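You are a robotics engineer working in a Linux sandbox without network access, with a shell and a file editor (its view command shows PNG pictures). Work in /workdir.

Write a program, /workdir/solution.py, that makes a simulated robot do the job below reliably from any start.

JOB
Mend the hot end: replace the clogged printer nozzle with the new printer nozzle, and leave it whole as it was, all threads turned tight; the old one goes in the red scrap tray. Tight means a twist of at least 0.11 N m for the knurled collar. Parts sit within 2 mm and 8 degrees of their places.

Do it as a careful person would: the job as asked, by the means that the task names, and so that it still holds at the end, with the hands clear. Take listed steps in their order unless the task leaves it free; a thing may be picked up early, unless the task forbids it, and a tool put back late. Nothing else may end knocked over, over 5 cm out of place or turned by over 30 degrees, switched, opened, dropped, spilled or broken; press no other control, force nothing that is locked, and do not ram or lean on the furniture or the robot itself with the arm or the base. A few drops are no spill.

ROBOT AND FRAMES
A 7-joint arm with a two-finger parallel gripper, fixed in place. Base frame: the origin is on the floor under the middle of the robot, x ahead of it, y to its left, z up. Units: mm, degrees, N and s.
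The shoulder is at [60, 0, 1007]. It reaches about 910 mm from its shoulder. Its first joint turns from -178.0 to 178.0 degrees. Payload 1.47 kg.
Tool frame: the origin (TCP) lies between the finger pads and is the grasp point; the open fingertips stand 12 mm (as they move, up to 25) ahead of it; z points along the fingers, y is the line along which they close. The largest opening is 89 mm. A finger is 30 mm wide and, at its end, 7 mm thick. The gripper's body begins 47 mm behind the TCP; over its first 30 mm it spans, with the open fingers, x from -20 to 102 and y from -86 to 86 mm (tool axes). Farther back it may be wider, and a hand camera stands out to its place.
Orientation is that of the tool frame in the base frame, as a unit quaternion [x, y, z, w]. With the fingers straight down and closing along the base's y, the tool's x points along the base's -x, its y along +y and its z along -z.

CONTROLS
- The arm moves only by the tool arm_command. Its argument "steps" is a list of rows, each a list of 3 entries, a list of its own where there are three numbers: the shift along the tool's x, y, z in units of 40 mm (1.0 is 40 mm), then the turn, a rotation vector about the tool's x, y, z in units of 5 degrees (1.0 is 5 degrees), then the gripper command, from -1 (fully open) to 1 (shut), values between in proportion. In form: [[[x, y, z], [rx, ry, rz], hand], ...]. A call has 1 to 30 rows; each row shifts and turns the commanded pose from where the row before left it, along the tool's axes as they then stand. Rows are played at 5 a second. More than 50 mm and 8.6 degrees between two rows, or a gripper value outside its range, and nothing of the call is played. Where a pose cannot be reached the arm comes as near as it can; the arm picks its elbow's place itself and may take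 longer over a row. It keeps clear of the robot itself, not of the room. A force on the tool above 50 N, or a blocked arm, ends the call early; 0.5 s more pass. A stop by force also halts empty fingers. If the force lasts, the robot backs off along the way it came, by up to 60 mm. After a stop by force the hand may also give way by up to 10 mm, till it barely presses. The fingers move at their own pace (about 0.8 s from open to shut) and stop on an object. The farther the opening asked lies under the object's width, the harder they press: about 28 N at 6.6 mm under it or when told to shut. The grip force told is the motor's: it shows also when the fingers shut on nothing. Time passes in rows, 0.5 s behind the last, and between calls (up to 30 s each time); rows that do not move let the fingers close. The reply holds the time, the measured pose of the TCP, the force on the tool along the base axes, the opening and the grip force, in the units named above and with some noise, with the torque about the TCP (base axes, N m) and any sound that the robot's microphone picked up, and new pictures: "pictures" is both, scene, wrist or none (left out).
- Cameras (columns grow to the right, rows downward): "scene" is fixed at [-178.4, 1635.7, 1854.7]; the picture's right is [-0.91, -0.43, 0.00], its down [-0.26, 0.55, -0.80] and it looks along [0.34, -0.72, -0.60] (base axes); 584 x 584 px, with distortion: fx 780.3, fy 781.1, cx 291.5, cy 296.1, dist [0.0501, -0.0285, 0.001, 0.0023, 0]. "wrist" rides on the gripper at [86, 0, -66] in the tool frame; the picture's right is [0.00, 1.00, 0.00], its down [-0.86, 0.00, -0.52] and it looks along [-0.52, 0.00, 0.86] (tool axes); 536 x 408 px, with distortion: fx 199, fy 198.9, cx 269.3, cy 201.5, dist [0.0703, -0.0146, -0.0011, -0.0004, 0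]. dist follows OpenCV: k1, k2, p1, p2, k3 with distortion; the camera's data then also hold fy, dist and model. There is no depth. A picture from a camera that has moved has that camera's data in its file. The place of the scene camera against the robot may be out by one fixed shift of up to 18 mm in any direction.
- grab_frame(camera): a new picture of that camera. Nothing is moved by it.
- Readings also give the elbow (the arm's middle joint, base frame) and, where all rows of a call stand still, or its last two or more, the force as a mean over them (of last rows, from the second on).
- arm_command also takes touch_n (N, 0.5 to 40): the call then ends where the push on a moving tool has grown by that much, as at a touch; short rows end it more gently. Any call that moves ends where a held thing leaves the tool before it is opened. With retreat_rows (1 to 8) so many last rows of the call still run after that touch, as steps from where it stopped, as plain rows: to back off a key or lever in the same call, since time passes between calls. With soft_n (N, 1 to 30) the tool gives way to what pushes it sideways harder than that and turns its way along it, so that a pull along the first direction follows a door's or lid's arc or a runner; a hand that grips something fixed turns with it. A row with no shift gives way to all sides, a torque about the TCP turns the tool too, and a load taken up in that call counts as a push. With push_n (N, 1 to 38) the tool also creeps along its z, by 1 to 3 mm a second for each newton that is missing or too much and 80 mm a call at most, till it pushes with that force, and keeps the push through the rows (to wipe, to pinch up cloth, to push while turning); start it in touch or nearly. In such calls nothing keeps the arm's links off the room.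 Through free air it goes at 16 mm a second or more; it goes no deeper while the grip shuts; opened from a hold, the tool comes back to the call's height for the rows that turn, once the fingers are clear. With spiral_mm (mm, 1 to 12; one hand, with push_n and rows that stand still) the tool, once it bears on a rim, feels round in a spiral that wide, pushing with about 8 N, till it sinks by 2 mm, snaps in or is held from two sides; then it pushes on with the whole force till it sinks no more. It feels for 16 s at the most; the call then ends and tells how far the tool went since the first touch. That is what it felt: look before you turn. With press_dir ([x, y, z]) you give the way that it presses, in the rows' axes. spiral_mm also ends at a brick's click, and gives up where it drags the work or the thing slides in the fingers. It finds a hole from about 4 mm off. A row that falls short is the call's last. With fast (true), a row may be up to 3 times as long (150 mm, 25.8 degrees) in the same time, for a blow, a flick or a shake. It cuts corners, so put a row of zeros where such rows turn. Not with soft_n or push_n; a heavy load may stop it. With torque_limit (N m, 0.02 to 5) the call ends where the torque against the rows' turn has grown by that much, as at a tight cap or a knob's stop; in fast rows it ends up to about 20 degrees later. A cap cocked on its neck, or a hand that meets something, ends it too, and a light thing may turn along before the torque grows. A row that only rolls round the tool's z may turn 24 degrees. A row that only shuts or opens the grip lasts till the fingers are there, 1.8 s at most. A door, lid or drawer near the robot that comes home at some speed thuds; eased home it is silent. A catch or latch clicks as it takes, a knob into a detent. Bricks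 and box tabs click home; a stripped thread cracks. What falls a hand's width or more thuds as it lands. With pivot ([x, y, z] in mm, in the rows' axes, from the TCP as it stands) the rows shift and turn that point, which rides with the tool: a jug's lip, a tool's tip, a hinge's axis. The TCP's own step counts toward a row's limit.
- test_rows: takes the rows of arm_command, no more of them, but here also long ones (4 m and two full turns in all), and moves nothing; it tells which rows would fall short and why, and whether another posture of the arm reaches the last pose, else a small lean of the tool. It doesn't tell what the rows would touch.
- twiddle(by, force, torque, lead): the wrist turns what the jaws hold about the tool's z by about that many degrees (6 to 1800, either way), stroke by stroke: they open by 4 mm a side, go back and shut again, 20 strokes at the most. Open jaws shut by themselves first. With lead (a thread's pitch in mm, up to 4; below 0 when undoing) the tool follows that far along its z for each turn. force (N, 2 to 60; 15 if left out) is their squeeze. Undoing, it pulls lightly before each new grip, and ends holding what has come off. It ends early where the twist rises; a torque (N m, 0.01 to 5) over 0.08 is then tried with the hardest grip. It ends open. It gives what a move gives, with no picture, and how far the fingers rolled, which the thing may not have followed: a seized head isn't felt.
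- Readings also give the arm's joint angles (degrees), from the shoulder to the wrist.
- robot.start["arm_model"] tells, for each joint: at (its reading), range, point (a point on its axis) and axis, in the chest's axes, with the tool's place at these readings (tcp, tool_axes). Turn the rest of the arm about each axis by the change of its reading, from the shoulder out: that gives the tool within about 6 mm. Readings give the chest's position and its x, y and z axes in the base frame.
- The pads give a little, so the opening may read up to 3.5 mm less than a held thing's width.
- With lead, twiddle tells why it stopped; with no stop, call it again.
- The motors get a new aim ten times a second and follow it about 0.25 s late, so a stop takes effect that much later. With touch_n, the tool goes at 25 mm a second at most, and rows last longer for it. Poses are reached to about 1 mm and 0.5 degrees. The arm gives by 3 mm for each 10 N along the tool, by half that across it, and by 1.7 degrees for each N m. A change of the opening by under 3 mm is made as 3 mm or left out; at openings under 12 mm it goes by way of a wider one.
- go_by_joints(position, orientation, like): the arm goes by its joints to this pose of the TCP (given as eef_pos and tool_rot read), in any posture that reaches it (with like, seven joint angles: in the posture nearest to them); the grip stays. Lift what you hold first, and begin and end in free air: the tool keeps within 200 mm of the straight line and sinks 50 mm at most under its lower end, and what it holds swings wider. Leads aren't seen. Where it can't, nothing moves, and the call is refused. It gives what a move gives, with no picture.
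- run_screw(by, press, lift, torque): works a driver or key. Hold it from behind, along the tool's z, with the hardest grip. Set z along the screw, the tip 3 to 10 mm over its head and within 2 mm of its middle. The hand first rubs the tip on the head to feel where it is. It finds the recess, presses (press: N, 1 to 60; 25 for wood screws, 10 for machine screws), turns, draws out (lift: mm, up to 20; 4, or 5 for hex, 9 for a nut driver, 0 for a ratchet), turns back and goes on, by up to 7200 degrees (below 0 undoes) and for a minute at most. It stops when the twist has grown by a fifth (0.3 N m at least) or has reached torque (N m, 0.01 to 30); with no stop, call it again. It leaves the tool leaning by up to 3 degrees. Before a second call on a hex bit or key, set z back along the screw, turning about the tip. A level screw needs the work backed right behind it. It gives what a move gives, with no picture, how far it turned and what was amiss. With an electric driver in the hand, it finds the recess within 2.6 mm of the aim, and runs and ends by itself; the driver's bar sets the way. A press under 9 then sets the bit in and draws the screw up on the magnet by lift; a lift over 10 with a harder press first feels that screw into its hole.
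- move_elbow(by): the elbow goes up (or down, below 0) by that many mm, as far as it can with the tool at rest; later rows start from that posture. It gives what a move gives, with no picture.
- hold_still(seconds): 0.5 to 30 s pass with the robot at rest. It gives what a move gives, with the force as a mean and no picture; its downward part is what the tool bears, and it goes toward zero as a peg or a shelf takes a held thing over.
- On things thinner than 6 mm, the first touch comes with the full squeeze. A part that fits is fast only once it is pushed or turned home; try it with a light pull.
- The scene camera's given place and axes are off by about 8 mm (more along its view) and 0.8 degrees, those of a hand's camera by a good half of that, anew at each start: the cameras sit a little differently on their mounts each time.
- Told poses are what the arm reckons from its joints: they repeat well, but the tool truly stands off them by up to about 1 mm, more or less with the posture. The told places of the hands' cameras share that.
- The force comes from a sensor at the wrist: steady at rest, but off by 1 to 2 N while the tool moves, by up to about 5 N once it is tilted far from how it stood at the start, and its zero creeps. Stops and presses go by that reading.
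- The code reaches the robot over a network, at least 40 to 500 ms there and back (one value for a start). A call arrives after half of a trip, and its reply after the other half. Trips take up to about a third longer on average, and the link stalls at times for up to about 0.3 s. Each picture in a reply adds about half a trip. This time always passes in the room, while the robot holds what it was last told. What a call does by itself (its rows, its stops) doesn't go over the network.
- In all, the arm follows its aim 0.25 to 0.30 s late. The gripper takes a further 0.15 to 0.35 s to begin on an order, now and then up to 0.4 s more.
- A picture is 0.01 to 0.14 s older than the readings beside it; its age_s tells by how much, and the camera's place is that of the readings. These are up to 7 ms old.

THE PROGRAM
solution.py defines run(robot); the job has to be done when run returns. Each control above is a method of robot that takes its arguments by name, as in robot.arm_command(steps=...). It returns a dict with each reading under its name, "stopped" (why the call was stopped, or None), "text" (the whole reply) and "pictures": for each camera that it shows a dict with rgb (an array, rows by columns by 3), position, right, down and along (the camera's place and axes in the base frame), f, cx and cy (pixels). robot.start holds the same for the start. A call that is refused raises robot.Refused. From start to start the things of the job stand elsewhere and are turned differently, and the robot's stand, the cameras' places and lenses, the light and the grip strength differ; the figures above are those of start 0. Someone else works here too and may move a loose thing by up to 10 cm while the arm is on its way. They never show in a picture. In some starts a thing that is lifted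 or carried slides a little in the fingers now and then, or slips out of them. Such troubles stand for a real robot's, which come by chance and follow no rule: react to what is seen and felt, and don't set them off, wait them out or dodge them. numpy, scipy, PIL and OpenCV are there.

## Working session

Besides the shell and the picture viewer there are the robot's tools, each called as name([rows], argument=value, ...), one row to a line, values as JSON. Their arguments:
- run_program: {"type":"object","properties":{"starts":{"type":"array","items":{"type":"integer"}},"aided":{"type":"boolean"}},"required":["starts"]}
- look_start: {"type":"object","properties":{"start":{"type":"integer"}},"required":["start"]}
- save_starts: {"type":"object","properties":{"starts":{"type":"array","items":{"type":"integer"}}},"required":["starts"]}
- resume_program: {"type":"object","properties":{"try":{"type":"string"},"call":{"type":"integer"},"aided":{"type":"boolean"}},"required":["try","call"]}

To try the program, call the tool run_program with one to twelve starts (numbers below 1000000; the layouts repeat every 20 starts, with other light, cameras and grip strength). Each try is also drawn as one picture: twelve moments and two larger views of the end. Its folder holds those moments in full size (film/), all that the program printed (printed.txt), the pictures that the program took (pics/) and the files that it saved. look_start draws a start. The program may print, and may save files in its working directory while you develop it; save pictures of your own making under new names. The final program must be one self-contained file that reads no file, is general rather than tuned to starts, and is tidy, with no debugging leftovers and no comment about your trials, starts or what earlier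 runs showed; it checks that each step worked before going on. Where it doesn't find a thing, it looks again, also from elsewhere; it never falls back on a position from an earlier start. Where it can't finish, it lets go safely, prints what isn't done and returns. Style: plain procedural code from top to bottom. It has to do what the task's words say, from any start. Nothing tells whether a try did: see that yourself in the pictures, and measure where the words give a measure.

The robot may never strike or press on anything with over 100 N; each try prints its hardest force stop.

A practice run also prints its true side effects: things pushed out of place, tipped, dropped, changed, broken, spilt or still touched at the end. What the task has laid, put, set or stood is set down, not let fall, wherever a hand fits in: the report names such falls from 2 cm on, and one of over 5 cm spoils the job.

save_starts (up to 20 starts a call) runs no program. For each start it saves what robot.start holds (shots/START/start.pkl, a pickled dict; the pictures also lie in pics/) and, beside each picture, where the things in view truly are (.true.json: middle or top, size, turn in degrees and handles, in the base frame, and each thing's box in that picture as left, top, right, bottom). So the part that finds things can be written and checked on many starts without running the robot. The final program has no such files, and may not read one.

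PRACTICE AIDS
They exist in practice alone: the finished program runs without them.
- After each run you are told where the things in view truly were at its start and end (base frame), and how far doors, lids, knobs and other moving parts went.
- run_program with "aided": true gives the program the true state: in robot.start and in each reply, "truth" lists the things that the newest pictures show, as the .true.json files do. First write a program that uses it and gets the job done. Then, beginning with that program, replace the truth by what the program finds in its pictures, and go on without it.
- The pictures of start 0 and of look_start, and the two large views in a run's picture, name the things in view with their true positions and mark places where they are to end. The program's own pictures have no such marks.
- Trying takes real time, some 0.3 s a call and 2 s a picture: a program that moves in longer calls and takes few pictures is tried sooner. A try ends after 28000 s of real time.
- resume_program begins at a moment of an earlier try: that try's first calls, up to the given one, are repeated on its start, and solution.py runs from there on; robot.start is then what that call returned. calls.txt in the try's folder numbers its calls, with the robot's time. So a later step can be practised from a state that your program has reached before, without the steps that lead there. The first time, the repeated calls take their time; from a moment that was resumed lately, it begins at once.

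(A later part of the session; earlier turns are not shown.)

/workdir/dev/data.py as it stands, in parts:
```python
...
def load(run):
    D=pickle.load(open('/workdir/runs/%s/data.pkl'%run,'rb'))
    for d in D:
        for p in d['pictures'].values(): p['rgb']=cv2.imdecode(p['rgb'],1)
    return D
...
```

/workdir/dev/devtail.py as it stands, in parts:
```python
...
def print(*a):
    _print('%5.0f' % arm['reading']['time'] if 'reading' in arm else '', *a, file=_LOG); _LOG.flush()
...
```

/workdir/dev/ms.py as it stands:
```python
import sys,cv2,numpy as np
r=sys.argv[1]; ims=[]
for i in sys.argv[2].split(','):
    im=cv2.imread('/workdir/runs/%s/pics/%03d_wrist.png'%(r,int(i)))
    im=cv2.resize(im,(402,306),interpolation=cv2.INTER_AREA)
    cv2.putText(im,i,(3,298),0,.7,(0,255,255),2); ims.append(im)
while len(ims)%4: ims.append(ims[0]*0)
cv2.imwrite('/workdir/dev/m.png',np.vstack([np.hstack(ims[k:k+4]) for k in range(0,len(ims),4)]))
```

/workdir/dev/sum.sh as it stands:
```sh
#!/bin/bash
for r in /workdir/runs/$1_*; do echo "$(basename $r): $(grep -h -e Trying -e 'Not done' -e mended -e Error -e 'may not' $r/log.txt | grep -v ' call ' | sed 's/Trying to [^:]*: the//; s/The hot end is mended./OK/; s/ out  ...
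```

run_program(starts=[97,103], aided=false)

```text
start 97: the program ran to its end; ended at 3654 s after 1497 calls; force stops 0; side effects: he collar on the floor; picture: runs/045_start97/film.png
truly, at the start (base frame, mm): new printer nozzle middle [458.0, -423.0, 756.0], turned -32.0 degrees; blue silicone sock middle [350.0, -460.0, 791.0], turned -180.0 degrees; orange cooling duct middle [350.0, -460.0, 798.0], turned -180.0 degrees; clogged printer nozzle middle [350.0, -460.0, 793.0], turned -180.0 degrees; red scrap tray top [70.0, -353.0, 734.0], turned -146.0 degrees
truly, at the end (base frame, mm): new printer nozzle middle [458.0, -423.0, 756.0], turned -32.0 degrees; blue silicone sock middle [351.0, -340.0, 744.0], turned 180.0 degrees; orange cooling duct middle [221.0, -410.0, 748.0], turned -180.0 degrees; clogged printer nozzle middle [350.0, -460.0, 793.0], turned 180.0 degrees; red scrap tray top [70.0, -353.0, 734.0], turned -146.0 degrees; red scrap tray middle [70.0, -353.0, 741.0], turned -146.0 degrees; yellow axle pin middle [-224.0, -361.0, 745.0], turned -180.0 degrees; skate bearing middle [-202.0, -470.0, 750.0], turned 124.0 degrees; pin board middle [-270.0, -360.0, 736.0], turned -180.0 degrees; skate bearing middle [-248.0, -470.0, 750.0], turned 124.0 degrees

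start 103: the program ran to its end; ended at 3719 s after 968 calls; force stops 0; side effects: none; picture: runs/045_start103/film.png
truly, at the start (base frame, mm): new printer nozzle middle [506.0, 177.0, 756.0], turned 8.0 degrees; blue silicone sock middle [460.0, 300.0, 791.0], turned -90.0 degrees; orange cooling duct middle [460.0, 300.0, 798.0], turned -90.0 degrees; clogged printer nozzle middle [460.0, 300.0, 793.0], turned -90.0 degrees; red scrap tray top [351.0, 134.0, 734.0], turned -126.0 degrees; red scrap tray middle [351.0, 134.0, 741.0], turned -126.0 degrees; control unit leaflet middle [681.0, 115.0, 863.0], turned 90.0 degrees
truly, at the end (base frame, mm): new printer nozzle middle [460.0, 300.0, 793.0], turned 8.0 degrees; blue silicone sock middle [460.0, 300.0, 791.0], turned -90.0 degrees; orange cooling duct middle [460.0, 300.0, 798.0], turned -90.0 degrees; clogged printer nozzle middle [351.0, 128.0, 743.0], turned 75.0 degrees; red scrap tray top [351.0, 134.0, 734.0], turned -126.0 degrees; red scrap tray middle [351.0, 134.0, 741.0], turned -126.0 degrees; yellow axle pin middle [361.0, -274.0, 745.0], turned -90.0 degrees; control unit leaflet middle [681.0, 115.0, 863.0], turned 90.0 degrees; yellow axle pin middle [361.0, -320.0, 745.0], turned -90.0 degrees; pin board middle [360.0, -320.0, 736.0], turned -90.0 degrees; bearing stand middle [470.0, -320.0, 741.0], turned -90.0 degrees; yellow axle pin middle [361.0, -366.0, 745.0], turned -90.0 degrees
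```

```bash
cd /workdir && dev/sum.sh 045; grep -n -m1 Trying runs/045_start97/log.txt; n=$(grep -n -m1 Trying runs/045_start97/log.txt | cut -d: -f1); sed -n "$((n-22)),$((n+12))p" runs/045_start97/log.txt | cut -c1-330
```

```text
045_start103:  501 duct is not where it was.; 776 old nozzle is not to be seen.; 993 old nozzle is not to be seen.; 1215 old nozzle is not to be seen.; 1458 old nozzle is not to be seen.; 1699 old nozzle is not to be seen.; 1941 old nozzle is not to be seen.; 2221 old nozzle is not to be seen.; 2512 old nozzle is not to be seen.; 2808 old nozzle is not to be seen.; 3112 old nozzle is not to be seen.; 3411 old n
045_start97:  238 collar slipped; 494 collar is not where it was.; 778 collar is not to be seen.; 1134 collar is not where it was.; 1423 collar is not where it was.; 1676 collar is not to be seen.; 2060 collar is not where it was.; 2300 collar is not to be seen.; 2710 collar is not where it was.; 2955 collar is not to be seen.; 3407 collar is not where it was.; 3648 collar is not to be seen.; 3648 Not done: un
86:  238 Trying to unscrew the collar: the collar slipped out of the fingers.
  108   call 57 set_gap<take<take<fetch 1  [ 0.2  0.5 82.5] F [0.51, 0.15, -0.15] gap 35.8 27.5 
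  110   call 58 drive<move<lift_off<take 11  [  0.2   1.  131.1] F [0.29, -0.01, -0.35] gap 35.8 27.3 
  113   call 60 drive<travel<hover<put_down 15  [   0.2 -120.3   51.9] F [0.31, -0.1, -0.49] gap 35.8 27.3 
  117   call 61 snap<snap<see_in_hand<g 1  [   0.1 -120.2   52.1] F [0.23, 0.04, -0.36] gap 35.8 27.6 
  118   pic 14 see_in_hand<g
  118 see_in_hand sock 0.87 [0. 0. 0.] 0
  118   call 62 drive<move<set_down<put_down 3 {'touch_n': 6} [  -0.1 -120.8   44.6] F [0.3, -0.03, -0.3] gap 35.8 27.4 
  120   call 63 drive<lower<set_down<put_down 11 {'touch_n': 2.5} [  -0.2 -120.7   36.5] F [0.4, -0.2, 0.0] gap 35.8 27.6 stopped in row 7: the force on the tool changed by as much as was asked; the commanded pose now lies on the row's line, as far along as the tool got
  122   call 64 set_gap<let_go<set_down<put_down 1  [  -0.2 -120.6   36.5] F [0.39, -0.02, -0.11] gap 57.9 0.1 
  124   call 65 drive<move<let_go<set_down 5  [  -0.3 -121.    65.4] F [0.49, -0.01, -0.24] gap 57.9 0.1 
  125   call 66 snap<snap<take_off<carry_out 1  [  -0.2 -121.1   65.2] F [0.52, -0.02, -0.27] gap 57.9 0.0 
  126   pic 15 take_off<carry_out
  126 refit sock True 0.98 [ 0.5  0.4 -0. ]
  126   call 68 drive<travel<reach_round<twist_collar 14  [ -0.1   1.2 110.1] F [0.23, -0.15, -0.53] gap 57.9 0.1 
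  130   call 69 set_gap<reach_round<twist_collar<g 1  [  0.2   1.3 110.3] F [0.26, -0.05, -0.33] gap 41.9 0.1 
  131   call 70 drive<move<reach_round<twist_collar 8 {'touch_n': 4} [ 0.8 -0.2 87. ] F [0.27, -0.2, -0.09] gap 41.9 0.1 
  134   call 71 drive<move<reach_round<twist_collar 3 {'touch_n': 4} [-0.7 -0.1 88.1] F [0.22, -0.08, -0.04] gap 41.9 0.2 
  135   call 72 twist_collar<g<take_off<carry_out 0 {'by': -1440, 'lead': -1.0, 'force': 30, 'torque': 0.5} [ 0.2  0.3 91.1] F [0.02, -0.2, -0.09] gap 41.9 0.0 fingers rolled: -850.0 strokes: 6
  201   call 73 twist_collar<g<take_off<carry_out 0 {'by': -1440, 'lead': -1.0, 'force': 30, 'torque': 0.5} [ 1.  -0.3 97.7] F [0.2, 0.0, -0.6] gap 28.2 27.8 fingers rolled: -360.0 strokes: 3 stopped: it has come off its thread and is still held
  233 twist_collar it has come off its thread and is still held
  233   call 74 drive<move<lift_off<take_off 7  [  0.9  -0.7 124.2] F [0.12, 0.0, -0.47] gap 28.2 27.9 
  235   call 76 drive<travel<hover<put_down 27  [-33.9 -41.5 134.1] F [0.3, 0.0, -0.2] gap 0.0 22.9 stopped in row 8: the held thing left the tool; the commanded pose is now the measured one
  238 Trying to unscrew the collar: the collar slipped out of the fingers.
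  238   call 77 set_gap<free_hand<carry_out<run 1  [-33.9 -41.6 134. ] F [0.33, 0.01, -0.31] gap 6.1 0.1 
  239   call 78 drive<free_hand<carry_out<run 3  [-34.3 -41.5 135.1] F [0.25, -0.05, -0.33] gap 6.1 0.0 heard: thud
  240   call 79 set_gap<locate<g<take_stock 1  [-34.3 -41.5 135. ] F [0.23, -0.03, -0.33] gap 88.3 0.0 
  242   call 81 drive<travel<seen_on_axis<g 17  [  0.3  -0.3 135.8] F [0.2, -0.02, 0.0] gap 88.3 0.1 
  247   call 82 snap<snap<seen_on_axis<g 1  [  0.3  -0.4 135.8] F [0.27, 0.01, 0.04] gap 88.3 0.2 
  248   pic 16 seen_on_axis<g
  248 seen_on_axis collar False 
  248   call 84 drive<travel<look_at<lookouts 12  [-40.6 -45.9 170. ] F [0.19, -0.05, -0.17] gap 88.3 0.0 
  251   call 85 snap<snap<look_at<lookouts 1  [-40.6 -46.  170. ] F [0.13, -0.16, -0.21] gap 88.3 0.1 
  252   pic 17 look_at<lookouts
  252   call 87 drive<travel<look_at<inspect 12  [ 19.5  -0.5 179.8] F [0.17, 0.04, -0.02] gap 88.3 0.0 
  256   call 88 snap<snap<look_at<inspect 1  [ 19.5  -0.5 179.8] F [0.23, 0.09, -0.06] gap 88.3 0.1 
```

View /workdir/runs/045_start97/film.png

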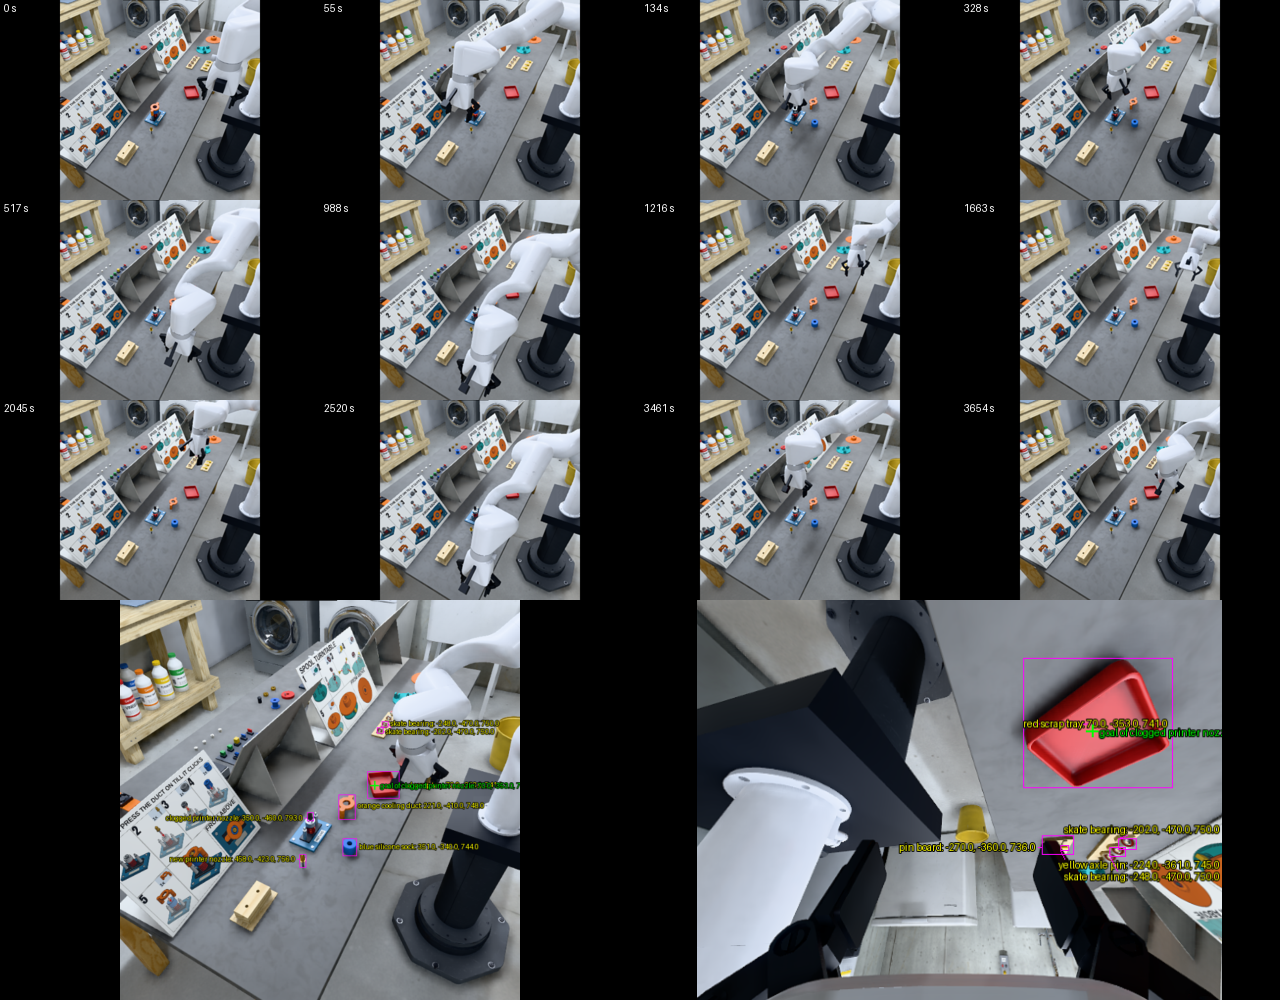

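```bash
cd /workdir && grep -h -e Trying -e 'Not done' -e mended -e 'in tray' runs/045_start103/log.txt | cut -c1-200 | head -30; grep -h '^ *[0-9]* inspect' runs/045_start103/log.txt | head -24; echo; grep -h -e '^ *[0-9]* inspect' -e '^ *[0-9]* locate' runs/045_start97/log.txt | awk '$4>=0.5 || $2=="locate"' | head -20; echo; awk '{printf "%s:%.1f ", $1, $2-p; p=$2}' runs/044_start97/calls.txt
```

```text
  305 in tray [(0.41, 118, [-6.0, -6.0, 14.0]), (0.37, 98, [-6.0, -4.0, 9.0])]
  501 Trying to press on the duct: the duct is not where it was.
  617 in tray [(0.21, 78, [-6.0, -4.0, 8.0]), (0.2, 98, [-7.0, -4.0, 9.0])]
  776 Trying to see that the clogged nozzle is still in the tray: the old nozzle is not to be seen.
  993 Trying to see that the clogged nozzle is still in the tray: the old nozzle is not to be seen.
 1215 Trying to see that the clogged nozzle is still in the tray: the old nozzle is not to be seen.
 1458 Trying to see that the clogged nozzle is still in the tray: the old nozzle is not to be seen.
 1699 Trying to see that the clogged nozzle is still in the tray: the old nozzle is not to be seen.
 1941 Trying to see that the clogged nozzle is still in the tray: the old nozzle is not to be seen.
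 2221 Trying to see that the clogged nozzle is still in the tray: the old nozzle is not to be seen.
 2512 Trying to see that the clogged nozzle is still in the tray: the old nozzle is not to be seen.
 2808 Trying to see that the clogged nozzle is still in the tray: the old nozzle is not to be seen.
 3112 Trying to see that the clogged nozzle is still in the tray: the old nozzle is not to be seen.
 3411 Trying to see that the clogged nozzle is still in the tray: the old nozzle is not to be seen.
 3712 Trying to see that the clogged nozzle is still in the tray: the old nozzle is not to be seen.
 3712 Not done: see that the clogged nozzle is still in the tray.
   72 inspect new nozzle 0.89 [123.8  46.3  26. ] 0
  530 inspect duct 0.96 [-208.8  -76.6   17.3] 0
  641 inspect old nozzle 0.4 [ 172.7 -109.8   12.3] 98
  676 inspect old nozzle 0.2 [571.9 -17.8   6. ] 80
  699 inspect old nozzle 0.35 [551.6   8.   19.9] 137
  804 inspect old nozzle 0.26 [553.7   2.6  20.4] 135
  832 inspect old nozzle 0.13 [ 579.4 -130.9    8.3] 98
  861 inspect old nozzle 0.42 [ 172.9 -109.1   11.6] 106
  960 inspect old nozzle 0.44 [-422.8  -23.3    7.8] 76
 1021 inspect old nozzle 0.26 [550.7   7.   20.6] 136
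 1049 inspect old nozzle 0.08 [ 546.4 -100.     8.6] 98
 1078 inspect old nozzle 0.47 [ 168.4 -109.2   14.1] 118
 1124 inspect old nozzle 0.45 [-435.6  -23.     8.7] 98
 1242 inspect old nozzle 0.26 [553.6   2.5  20.5] 135
 1271 inspect old nozzle 0.22 [560.4 -22.5   8.9] 98
 1302 inspect old nozzle 0.39 [ 179.5 -104.2    9.8] 83
 1348 inspect old nozzle 0.44 [-423.   -24.1    7.9] 76
 1488 inspect old nozzle 0.26 [554.3   3.4  19.8] 137
 1516 inspect old nozzle 0.24 [560.6 -22.7   9. ] 98
 1545 inspect old nozzle 0.42 [ 176.2 -105.4   12. ] 78
 1590 inspect old nozzle 0.46 [-435.6  -21.6    8.7] 98
 1727 inspect old nozzle 0.26 [554.    1.8  21. ] 134
 1756 inspect old nozzle 0.14 [ 579.7 -131.     8.4] 98
 1785 inspect old nozzle 0.44 [ 173.4 -108.9   11. ] 106

   68 inspect new nozzle 0.93 [-107.2  -37.6   26.3] 0
   68 locate new nozzle [-107.2  -37.6   26.3] 0
  264 inspect collar 0.5 [20.1 -4.3 20.8] 90
  419 inspect collar 0.55 [-404.9 -213.9   13.7] 90
  474 locate collar [-404.9 -213.9   13.7] 90
  849 inspect collar 0.5 [18.2 -6.3 18.9] 89
  989 inspect collar 0.51 [-404.8 -213.7   13.7] 90
 1121 locate collar [-404.8 -213.7   13.7] 90
 1163 inspect collar 0.52 [-405.6 -214.6   13.7] 90
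 1360 inspect collar 0.58 [-11.6 -29.9  16.1] 86
 1396 locate collar [-11.6 -29.9  16.1] 86
 1890 inspect collar 0.53 [-404.9 -213.7   13.7] 90
 2045 locate collar [-404.9 -213.7   13.7] 90
 2516 inspect collar 0.53 [-404.7 -213.8   13.7] 90
 2696 locate collar [-404.7 -213.8   13.7] 90
 3187 inspect collar 0.53 [-404.7 -213.8   13.7] 90
 3392 locate collar [-404.7 -213.8   13.7] 90

1:0.8 2:1.1 3:1.0 4:4.9 5:6.6 6:0.9 7:0.8 8:3.2 9:0.9 10:0.4 11:3.2 12:0.9 13:0.4 14:4.7 15:1.0 16:0.3 17:4.6 18:1.7 19:0.9 20:0.5 21:5.9 22:0.9 23:1.3 24:3.1 25:1.0 26:0.3 27:3.4 28:0.9 29:1.2 30:0.7 31:3.4 32:0.9 33:0.4 34:4.9 35:0.9 36:2.1 37:5.0 38:1.5 39:2.6 40:2.0 41:1.4 42:1.4 43:1.3 44:2.3 45:0.3 46:3.9 47:1.0 48:1.5 49:1.9 50:1.3 51:1.7 52:1.0 53:1.0 54:3.2 55:1.3 56:2.6 57:1.4 58:2.9 59:0.3 60:3.8 61:0.9 62:1.5 63:2.0 64:1.5 65:1.8 66:0.9 67:0.4 68:3.5 69:1.7 70:2.3 71:66.4 72:31.8 73:2.2 74:0.3 75:6.2 76:1.0 77:1.5 78:1.8 79:1.4 80:1.7 81:1.0 82:3.4 83:3.6 84:1.1 85:3.1 86:1.6 87:2.6 88:0.3 89:5.3 90:1.0 91:2.0 92:2.0 93:1.4 94:1.9 95:0.2 96:3.6 97:0.9 98:0.5 99:3.0 100:0.9 101:2.7 102:5.6 103:0.9 104:1.1 105:3.1 106:0.9 107:1.7 108:0.3 109:3.7 110:1.0 111:5.0 112:1.6 113:2.0 114:0.2 115:2.2 116:0.9 117:0.8 118:3.5 119:1.5 120:1.0 121:2.4 122:1.0 123:1.9 124:0.2 125:4.4 126:0.9 127:4.8 128:1.5 129:1.7 130:0.3 131:2.1 132:1.0 133:0.3 134:2.2 135:1.3 136:2.3 137:81.7 138:0.2 139:5.3 140:1.0 141:0.8 142:3.3 143:1.6 144:0.9 145:2.9 146:0.9 147:1.7 148:0.3 149:3.9 150:1.0 151:1.4 152:3.4 153:4.0 154:1.5 155:1.8 156:0.2 157:2.1 158:1.0 159:0.4 160:4.6 161:1.6 162:0.9 163:3.0 164:1.4 165:0.9 166:2.0 167:0.3 168:4.1 169:1.0 170:1.4 171:5.0 172:1.8 173:1.4 174:2.0 175:0.2 176:4.3 177:0.9 178:0.5 179:2.1 180:2.1 181:3.3 182:1.3 183:1.3 184:1.4 185:1.4 186:1.3 187:1.4 188:1.4 189:1.3 190:1.3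 191:1.5 192:1.4 193:2.0 194:0.2 195:2.2 196:0.9 197:0.5 198:4.3 199:1.0 200:0.6 201:2.9 202:1.0 203:3.4 204:2.1 
```

```bash
cd /workdir && python3 - <<'EOF'
import json,glob,numpy as np
for f in sorted(glob.glob('runs/044_start103/pics/*_wrist.json')):
    j=json.load(open(f)); p=np.array(j['position']); 
    if p[0]>490: print(f[-14:-11], p.round(), np.round(j['along'],2), np.round(j['down'],2))
EOF
awk '{d=$2-p; p=$2; if (NR>110 && NR<420) printf "%s:%.0f ", $1, $2}' runs/044_start103/calls.txt | cut -c1-200; ls runs/044_start103/film
```

```text
019 [513. 352. 931.] [-0.41 -0.31 -0.86] [-0.68 -0.52  0.51]
045 [493. 123. 928.] [ 0.03  0.15 -0.99] [-0.26 -0.95 -0.15]
200 [ 516.  639. 1062.] [-0.1  -0.16 -0.98] [-0.49 -0.85  0.19]
312 [ 514.  639. 1062.] [-0.09 -0.16 -0.98] [-0.48 -0.85  0.19]
419 [ 515.  639. 1060.] [-0.1  -0.17 -0.98] [-0.49 -0.85  0.19]
434 [507. 262. 889.] [ 0.   -0.52 -0.86] [ 0.   -0.86  0.52]
436 [505. 263. 858.] [ 0.01 -0.52 -0.86] [ 0.02 -0.86  0.52]
526 [496. 430. 859.] [-0.52  0.   -0.86] [-0.86  0.    0.52]
528 [496. 429. 826.] [-0.52  0.01 -0.85] [-0.85  0.01  0.52]
532 [547. 300. 924.] [-0.52 -0.   -0.86] [-0.86 -0.    0.52]
638 [ 516.  640. 1062.] [-0.1  -0.17 -0.98] [-0.49 -0.85  0.19]
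111:331 112:334 113:335 114:343 115:347 116:348 117:348 118:353 119:354 120:356 121:362 122:363 123:366 124:373 125:374 126:375 127:376 128:382 129:384 130:385 131:390 132:397 133:399 134:400 135:401 
00_0s.png
01_31s.png
02_85s.png
03_124s.png
04_266s.png
05_373s.png
06_586s.png
07_821s.png
08_1016s.png
09_1194s.png
10_1518s.png
11_1730s.png
```

```bash
cd /workdir && python3 - <<'EOF'
import cv2,glob,numpy as np
fs=sorted(glob.glob('runs/044_start103/film/*.png')); ims=[cv2.imread(f) for f in fs]; print(ims[0].shape)
out=[]
for f,im in zip(fs,ims):
    d=cv2.absdiff(im,ims[0]); s=im.shape[0]/584
    d=np.uint8(np.clip(d*3.0,0,255)); d=cv2.resize(d,(400,400)); cv2.putText(d,f.split('/')[-1],(3,390),0,.6,(0,255,255),2); out.append(d)
cv2.imwrite('dev/m.png',np.vstack([np.hstack(out[k:k+4]) for k in range(0,12,4)]))
EOF
```

```text
(400, 640, 3)
```

View /workdir/dev/m.png

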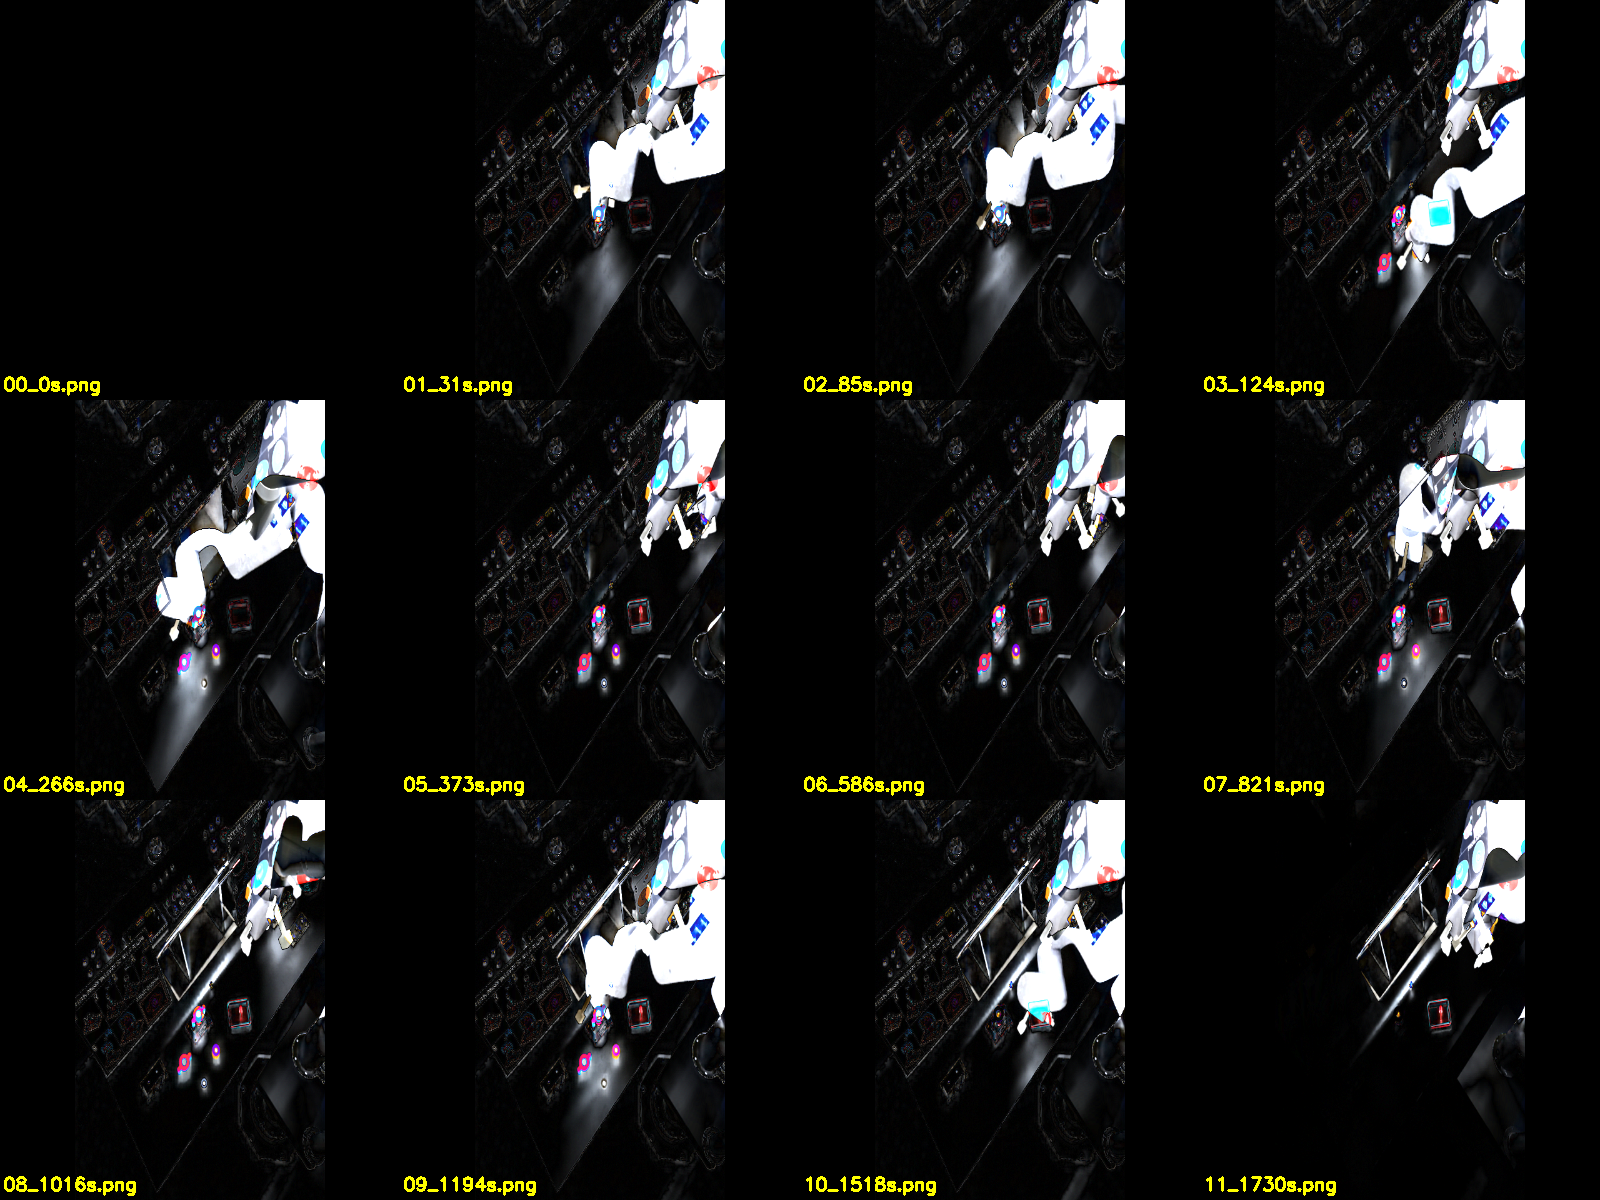

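```bash
cd /workdir && awk '$2>790 && $2<1030 {printf "%s:%.1f%s ", $1, $2, ($3=="arm_command"?"":"("$3")")}' runs/044_start103/calls.txt; echo; python3 - <<'EOF'
import json,glob,numpy as np
for f in sorted(glob.glob('runs/044_start103/pics/*_wrist.json')):
    j=json.load(open(f)); p=np.array(j['position']); n=int(f[-14:-11])
    if 285<n<400:
        a,d=np.array(j['along']),np.array(j['down']); z=.857*a-.515*d; x=-.515*a-.857*d
        tcp=p-86*x+66*z
        print(n, 'cam',p.round(),'tcp',tcp.round(), 'z',z.round(2),'x',x.round(2))
EOF
python3 dev/ms.py 044_start103 312,317,320,324,328,331,336,340,343,347,350,353,356,361,366,371
```

```text
251:790.7(s) 252:794.3(s) 253:800.1(s) 254:801.7(s) 255:802.8(s) 256:807.1(s) 257:812.3(s) 258:813.4(s) 259:817.0(s) 260:821.1(s) 261:822.2(s) 262:826.0(s) 263:831.6(s) 264:832.7(s) 265:836.2(s) 266:839.5(s) 267:840.5(s) 268:844.2(s) 269:851.1(s) 270:852.8(s) 271:854.3(s) 272:855.5(s) 273:859.5(s) 274:863.0(s) 275:864.0(s) 276:864.8(s) 277:868.3(s) 278:869.4(s) 279:869.9(s) 280:873.4(s) 281:874.8(s) 282:875.9(s) 283:876.6(s) 284:881.1(s) 285:882.2(s) 286:885.6(s) 287:885.9(s) 288:889.8(s) 289:891.2(s) 290:892.3(s) 291:892.9(s) 292:896.8(s) 293:898.3(s) 294:899.4(s) 295:904.1(s) 296:907.2(s) 297:908.3(s) 298:908.8(s) 299:911.3(s) 300:912.4(s) 301:920.3(s) 302:924.0(s) 303:925.1(s) 304:925.6(s) 305:930.9(s) 306:932.0(s) 307:933.8(s) 308:938.9(s) 309:940.0(s) 310:943.2(s) 311:950.1(s) 312:951.2(s) 313:952.7(s) 314:953.9(s) 315:954.4(s) 316:961.4(s) 317:962.9(s) 318:964.0(s) 319:968.8(s) 320:975.7(s) 321:977.6(s) 322:978.9(s) 323:980.0(s) 324:980.6(s) 325:987.6(s) 326:992.9(s) 327:997.8(s) 328:999.4(s) 329:1000.7(s) 330:1007.6(s) 331:1009.3(s) 332:1010.6(s) 333:1011.7(s) 334:1016.5(s) 335:1023.4(s) 336:1027.5(s) 337:1028.6(s) 
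288 cam [258. 452. 873.] tcp [364. 451. 850.] z [ 0.42 -0.   -0.91] x [-0.91  0.   -0.42]
292 cam [ 390.  423. 1037.] tcp [391. 337. 972.] z [ 0. -0. -1.] x [-0.01  1.   -0.  ]
295 cam [ 302.  572. 1037.] tcp [385. 549. 971.] z [ 0. -0. -1.] x [-0.96  0.26 -0.  ]
299 cam [ 422.  182. 1037.] tcp [422.  96. 972.] z [-0. -0. -1.] x [-0.01  1.   -0.  ]
302 cam [ 449.  526. 1038.] tcp [492. 451. 972.] z [ 0. -0. -1.] x [-0.5   0.87 -0.01]
306 cam [ 448.  286. 1037.] tcp [492. 212. 971.] z [ 0. -0. -1.] x [-0.5   0.86 -0.  ]
309 cam [ 341.  639. 1064.] tcp [340. 581. 972.] z [-0.01  0.34 -0.94] x [0.   0.94 0.34]
312 cam [ 514.  639. 1062.] tcp [486. 589. 970.] z [ 0.17  0.3  -0.94] x [0.46 0.82 0.35]
317 cam [ 371.   88. 1037.] tcp [349.   4. 972.] z [ 0. -0. -1.] x [ 0.25  0.97 -0.  ]
320 cam [401. 215. 968.] tcp [358. 140. 902.] z [ 0. -0. -1.] x [ 0.5   0.87 -0.  ]
324 cam [341. 374. 918.] tcp [341. 288. 852.] z [-0. -0. -1.] x [-0.  1. -0.]
328 cam [402. 215. 968.] tcp [359. 140. 902.] z [-0.01  0.   -1.  ] x [ 0.5   0.87 -0.  ]
331 cam [348. 137. 915.] tcp [390.  96. 824.] z [-0.23  0.24 -0.94] x [-0.67  0.67  0.33]
336 cam [460. 386. 932.] tcp [460. 300. 866.] z [-0.01 -0.   -1.  ] x [-0.01  1.   -0.  ]
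340 cam [355. 234. 985.] tcp [333. 151. 919.] z [-0.01 -0.   -1.  ] x [ 0.26  0.97 -0.  ]
343 cam [349. 258. 870.] tcp [349. 153. 847.] z [ 0.   -0.42 -0.91] x [ 0.01  0.91 -0.42]
347 cam [313. 254. 870.] tcp [341. 152. 847.] z [ 0.11 -0.41 -0.9 ] x [-0.24  0.87 -0.43]
350 cam [461. 366. 977.] tcp [461. 280. 912.] z [-0. -0. -1.] x [ 0.  1. -0.]
353 cam [329. 299. 933.] tcp [435. 300. 910.] z [ 0.42  0.   -0.91] x [-0.91 -0.   -0.42]
356 cam [ 390.  422. 1038.] tcp [391. 335. 973.] z [ 0. -0. -1.] x [-0.  1. -0.]
361 cam [ 394. -191.  905.] tcp [ 351. -266.  839.] z [-0. -0. -1.] x [ 0.49  0.87 -0.  ]
366 cam [ 302. -283.  908.] tcp [ 377. -240.  842.] z [ 0.  0. -1.] x [-0.87 -0.5  -0.  ]
371 cam [ 487. -162.  907.] tcp [ 464. -246.  841.] z [-0. -0. -1.] x [ 0.26  0.97 -0.  ]
381 cam [ 412. -261.  906.] tcp [ 487. -218.  840.] z [ 0.  0. -1.] x [-0.86 -0.5  -0.  ]
386 cam [ 305.  572. 1038.] tcp [388. 550. 972.] z [-0. -0. -1.] x [-0.97  0.26  0.  ]
390 cam [412. 489. 917.] tcp [412. 403. 851.] z [-0.  0. -1.] x [-0.  1.  0.]
393 cam [282. 423. 874.] tcp [388. 423. 851.] z [ 0.43 -0.   -0.9 ] x [-0.9  -0.   -0.43]
397 cam [ 420.  181. 1036.] tcp [421.  95. 970.] z [ 0.  0. -1.] x [-0.  1.  0.]
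```

View /workdir/dev/m.png

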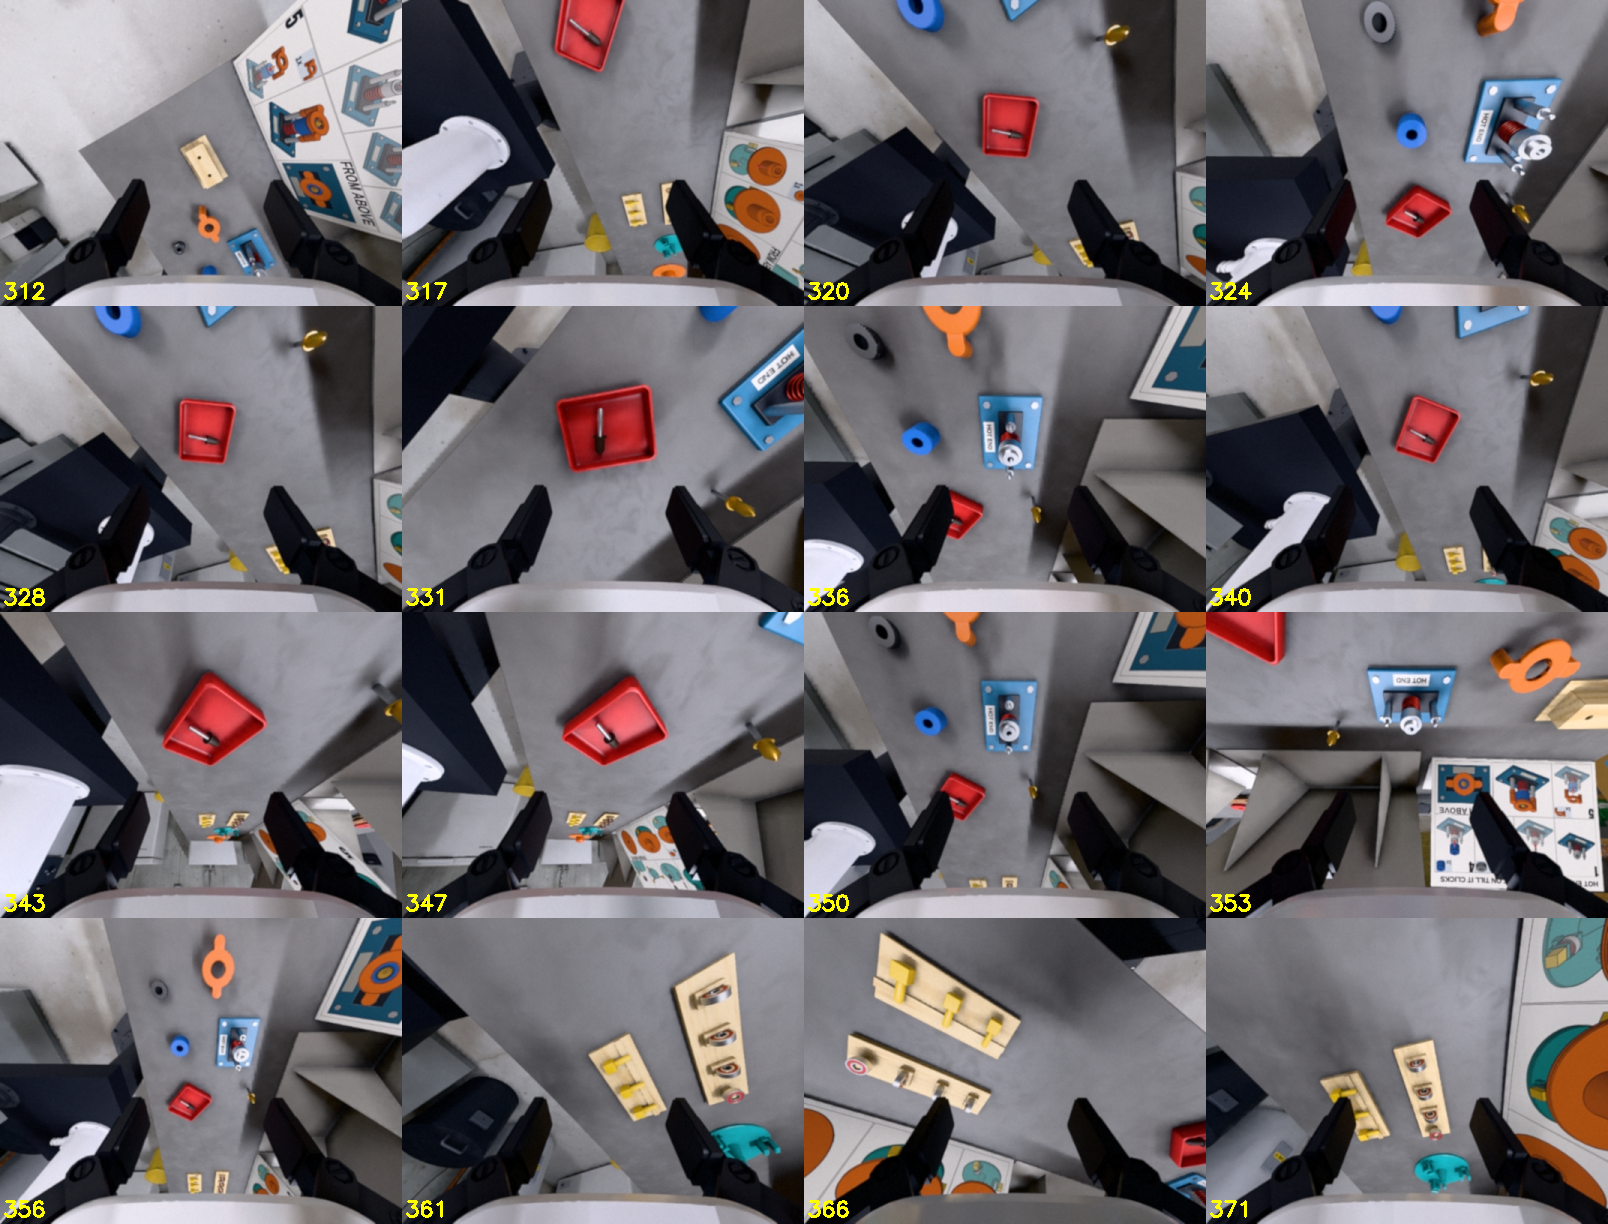

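```bash
cd /workdir && sed -n 310,338p runs/044_start103/calls.txt; awk '{print $4}' runs/044_start103/calls.txt | sort | uniq -c; grep -c 'go_by_joints' runs/04[0-5]*/calls.txt | grep -v ':0'; grep -n -e unwind -e 'stopped in row.*force' -e blocked runs/045_start103/log.txt | grep -v 'as much as was asked' | cut -c1-250 | head -20
```

```text
310 943.2 s test_rows
311 950.1 s arm_command
312 951.2 s arm_command
313 952.7 s move_elbow
314 953.9 s arm_command
315 954.4 s test_rows
316 961.4 s arm_command
317 962.9 s arm_command
318 964.0 s arm_command
319 968.8 s test_rows
320 975.7 s arm_command
321 977.6 s arm_command
322 978.9 s move_elbow
323 980.0 s arm_command
324 980.6 s test_rows
325 987.6 s arm_command
326 992.9 s arm_command
327 997.8 s arm_command
328 999.4 s move_elbow
329 1000.7 s test_rows
330 1007.6 s arm_command
331 1009.3 s arm_command
332 1010.6 s move_elbow
333 1011.7 s arm_command
334 1016.5 s test_rows
335 1023.4 s arm_command
336 1027.5 s arm_command
337 1028.6 s arm_command
338 1032.0 s test_rows
    409 arm_command
     33 move_elbow
    142 test_rows
      3 twiddle
```

```bash
cd /workdir && cat > solution.py <<'EOF'
def run(robot):
    print(robot.start['text'][:700])
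EOF
grep -h -o -i -E '(f[ae]ll|falls) short[^;]*|could not[^;]*|out of reach[^;]*|not reach[^;]*' runs/0[34]*/log.txt | cut -c1-120 | sed 's/[0-9.]\+/N/g' | sort | uniq -c | sort -rn | head
```

```text
    113 out of reach, approached as far as the arm can: row N
     55 out of reach, approached as far as the arm can: row N (row N: the arm would meet the robot's body
     12 fall short: row N (row N: the arm would meet the robot's body
      5 out of reach, approached as far as the arm can: row N stops so far: N
```

resume_program(try="044_start103", call=325)

```text
start 103: the program ran to its end; ended at 988 s after 0 calls; force stops 1, the hardest at 50 N; side effects: none; picture: runs/046_start103/film.png
truly, at the start (base frame, mm): new printer nozzle middle [506.0, 177.0, 756.0], turned 8.0 degrees; blue silicone sock middle [460.0, 300.0, 791.0], turned -90.0 degrees; orange cooling duct middle [460.0, 300.0, 798.0], turned -90.0 degrees; clogged printer nozzle middle [460.0, 300.0, 793.0], turned -90.0 degrees; red scrap tray top [351.0, 134.0, 734.0], turned -126.0 degrees; red scrap tray middle [351.0, 134.0, 741.0], turned -126.0 degrees; control unit leaflet middle [681.0, 115.0, 863.0], turned 90.0 degrees
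truly, at the end (base frame, mm): new printer nozzle middle [506.0, 177.0, 756.0], turned 8.0 degrees; blue silicone sock middle [341.0, 300.0, 744.0], turned -87.0 degrees; knurled collar middle [311.0, 401.0, 736.0], turned -87.0 degrees; orange cooling duct middle [410.0, 431.0, 748.0], turned -90.0 degrees; clogged printer nozzle middle [349.0, 126.0, 743.0], turned 49.0 degrees; red scrap tray top [354.0, 134.0, 734.0], turned -125.0 degrees; red scrap tray middle [354.0, 134.0, 741.0], turned -125.0 degrees; nozzle stand middle [470.0, 560.0, 748.0], turned -90.0 degrees; control unit leaflet middle [681.0, 115.0, 863.0], turned 90.0 degrees; hot end leaflet middle [700.0, 528.0, 850.0], turned -92.0 degrees
time: 987.6
eef_pos: [329.4, 299.3, 841.6]
tool_rot: [0.95, 0.314, 0.002, -0.001]
ft_force: [-0.3, -0.3, 0.6]
wrist_torque: [0.06, -0.05, 0.03]
finger_gap: 88.7
grasp_force: 0.0
joint angles: [-100.5, 1.5, 148.5, 141.3, -1.3, 39.7, 12.4]
elbow: [93.9, 32.1, 1300.9]
joints allow a turn about the tool's z of: [160.0, -180.0]
chest position: [-0.2, -0.0, 1007.2]
chest axes: [[1.0, 0.0, 0.0], [0.0, 1.0, 0.0], [0.0, 0.0, 1.0]]
stops so far: 1, the hardest at 50 N
```

resume_program(try="044_start103", call=326)

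```text
start 103: the program ran to its end; ended at 993 s after 0 calls; force stops 0; side effects: none; picture: runs/047_start103/film.png
truly, at the start (base frame, mm): new printer nozzle middle [506.0, 177.0, 756.0], turned 8.0 degrees; blue silicone sock middle [460.0, 300.0, 791.0], turned -90.0 degrees; orange cooling duct middle [460.0, 300.0, 798.0], turned -90.0 degrees; clogged printer nozzle middle [460.0, 300.0, 793.0], turned -90.0 degrees; red scrap tray top [351.0, 134.0, 734.0], turned -126.0 degrees; red scrap tray middle [351.0, 134.0, 741.0], turned -126.0 degrees; control unit leaflet middle [681.0, 115.0, 863.0], turned 90.0 degrees
truly, at the end (base frame, mm): new printer nozzle middle [506.0, 177.0, 756.0], turned 8.0 degrees; blue silicone sock middle [341.0, 300.0, 744.0], turned -87.0 degrees; knurled collar middle [311.0, 401.0, 736.0], turned -87.0 degrees; orange cooling duct middle [410.0, 431.0, 748.0], turned -90.0 degrees; clogged printer nozzle middle [349.0, 126.0, 743.0], turned 49.0 degrees; red scrap tray top [354.0, 134.0, 734.0], turned -125.0 degrees; red scrap tray middle [354.0, 134.0, 741.0], turned -125.0 degrees; nozzle stand middle [470.0, 560.0, 748.0], turned -90.0 degrees; control unit leaflet middle [681.0, 115.0, 863.0], turned 90.0 degrees; hot end leaflet middle [700.0, 528.0, 850.0], turned -92.0 degrees
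time: 992.9
eef_pos: [329.7, 298.5, 841.2]
tool_rot: [-0.444, 0.896, 0.001, 0.002]
ft_force: [-0.5, -0.2, 1.0]
wrist_torque: [0.04, -0.07, 0.03]
finger_gap: 88.7
grasp_force: 0.0
joint angles: [-89.1, 1.7, 136.9, 141.4, -1.9, 39.6, 176.5]
elbow: [94.9, 30.1, 1300.9]
out of reach, approached as far as the arm can: row 22 (row 22: joint 7 at its end (1 is at the shoulder); short by 0.0 mm and 7.0 degrees)
joints allow a turn about the tool's z of: [0.0, -350.0]
chest position: [-0.2, -0.0, 1007.2]
chest axes: [[1.0, 0.0, 0.0], [0.0, 1.0, 0.0], [0.0, 0.0, 1.0]]
stops so far: 1, the hardest at 50 N
```

resume_program(try="044_start103", call=327)

```text
start 103: the program ran to its end; ended at 998 s after 0 calls; force stops 0; side effects: none; picture: runs/048_start103/film.png
truly, at the start (base frame, mm): new printer nozzle middle [506.0, 177.0, 756.0], turned 8.0 degrees; blue silicone sock middle [460.0, 300.0, 791.0], turned -90.0 degrees; orange cooling duct middle [460.0, 300.0, 798.0], turned -90.0 degrees; clogged printer nozzle middle [460.0, 300.0, 793.0], turned -90.0 degrees; red scrap tray top [351.0, 134.0, 734.0], turned -126.0 degrees; red scrap tray middle [351.0, 134.0, 741.0], turned -126.0 degrees; control unit leaflet middle [681.0, 115.0, 863.0], turned 90.0 degrees
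truly, at the end (base frame, mm): new printer nozzle middle [506.0, 177.0, 756.0], turned 8.0 degrees; blue silicone sock middle [341.0, 300.0, 744.0], turned -87.0 degrees; knurled collar middle [311.0, 401.0, 736.0], turned -87.0 degrees; orange cooling duct middle [410.0, 431.0, 748.0], turned -90.0 degrees; clogged printer nozzle middle [349.0, 126.0, 743.0], turned 49.0 degrees; red scrap tray top [354.0, 134.0, 734.0], turned -125.0 degrees; control unit leaflet middle [681.0, 115.0, 863.0], turned 90.0 degrees; red scrap tray middle [354.0, 134.0, 741.0], turned -125.0 degrees; skate bearing middle [470.0, -252.0, 750.0], turned -146.0 degrees; stepper driver middle [859.0, -16.0, 749.0], turned 90.0 degrees; stepper driver middle [859.0, 28.0, 749.0], turned 90.0 degrees; stepper driver middle [859.0, 72.0, 749.0], turned 90.0 degrees; stepper driver middle [859.0, 116.0, 749.0], turned 90.0 degrees; turntable leaflet middle [679.0, -315.0, 863.0], turned -90.0 degrees; grey parts caddy middle [885.0, 50.0, 737.0], turned 90.0 degrees; blue fuse middle [911.0, 10.0, 747.0], turned 90.0 degrees
time: 997.8
eef_pos: [580.6, -4.2, 841.9]
tool_rot: [-0.446, 0.895, 0.001, 0.002]
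ft_force: [-0.4, -0.2, 0.9]
mean force: [-0.1, -0.41, 0.88]
wrist_torque: [0.03, -0.08, 0.02]
finger_gap: 88.7
grasp_force: 0.0
joint angles: [-134.5, -27.6, 129.7, 114.0, 27.7, 50.8, 107.4]
elbow: [205.0, 90.1, 1251.1]
joints allow a turn about the tool's z of: [90.0, -280.0]
chest position: [-0.2, -0.0, 1007.2]
chest axes: [[1.0, 0.0, 0.0], [0.0, 1.0, 0.0], [0.0, 0.0, 1.0]]
stops so far: 1, the hardest at 50 N
```

resume_program(try="044_start103", call=93)

```text
start 103: the program ran to its end; ended at 291 s after 0 calls; force stops 1, the hardest at 50 N; side effects: none; picture: runs/049_start103/film.png
truly, at the start (base frame, mm): new printer nozzle middle [506.0, 177.0, 756.0], turned 8.0 degrees; blue silicone sock middle [460.0, 300.0, 791.0], turned -90.0 degrees; orange cooling duct middle [460.0, 300.0, 798.0], turned -90.0 degrees; clogged printer nozzle middle [460.0, 300.0, 793.0], turned -90.0 degrees; red scrap tray top [351.0, 134.0, 734.0], turned -126.0 degrees; red scrap tray middle [351.0, 134.0, 741.0], turned -126.0 degrees; control unit leaflet middle [681.0, 115.0, 863.0], turned 90.0 degrees
truly, at the end (base frame, mm): new printer nozzle middle [506.0, 177.0, 756.0], turned 8.0 degrees; blue silicone sock middle [341.0, 300.0, 744.0], turned -87.0 degrees; knurled collar middle [311.0, 401.0, 736.0], turned -87.0 degrees; orange cooling duct middle [410.0, 431.0, 748.0], turned -90.0 degrees; clogged printer nozzle middle [349.0, 126.0, 743.0], turned 49.0 degrees; red scrap tray top [354.0, 134.0, 734.0], turned -125.0 degrees; red scrap tray middle [354.0, 134.0, 741.0], turned -125.0 degrees; control unit leaflet middle [681.0, 115.0, 863.0], turned 90.0 degrees; yellow axle pin middle [361.0, -274.0, 745.0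], turned -90.0 degrees; yellow axle pin middle [361.0, -320.0, 745.0], turned -90.0 degrees; pin board middle [360.0, -320.0, 736.0], turned -90.0 degrees; bearing stand middle [470.0, -320.0, 741.0], turned -90.0 degrees
time: 290.4
eef_pos: [366.6, 113.1, 798.3]
tool_rot: [0.401, 0.85, 0.148, -0.308]
ft_force: [0.1, 0.1, 0.2]
mean force: [-0.2, 0.18, 0.31]
wrist_torque: [-0.07, 0.06, -0.01]
finger_gap: 33.6
grasp_force: 0.0
joint angles: [-17.9, 11.1, 19.3, 139.0, 31.6, 61.0, -150.7]
elbow: [165.0, -15.9, 1285.1]
joints allow a turn about the tool's z of: [330.0, -20.0]
chest position: [-0.2, -0.0, 1007.2]
chest axes: [[1.0, 0.0, 0.0], [0.0, 1.0, 0.0], [0.0, 0.0, 1.0]]
stops so far: 1, the hardest at 50 N
```

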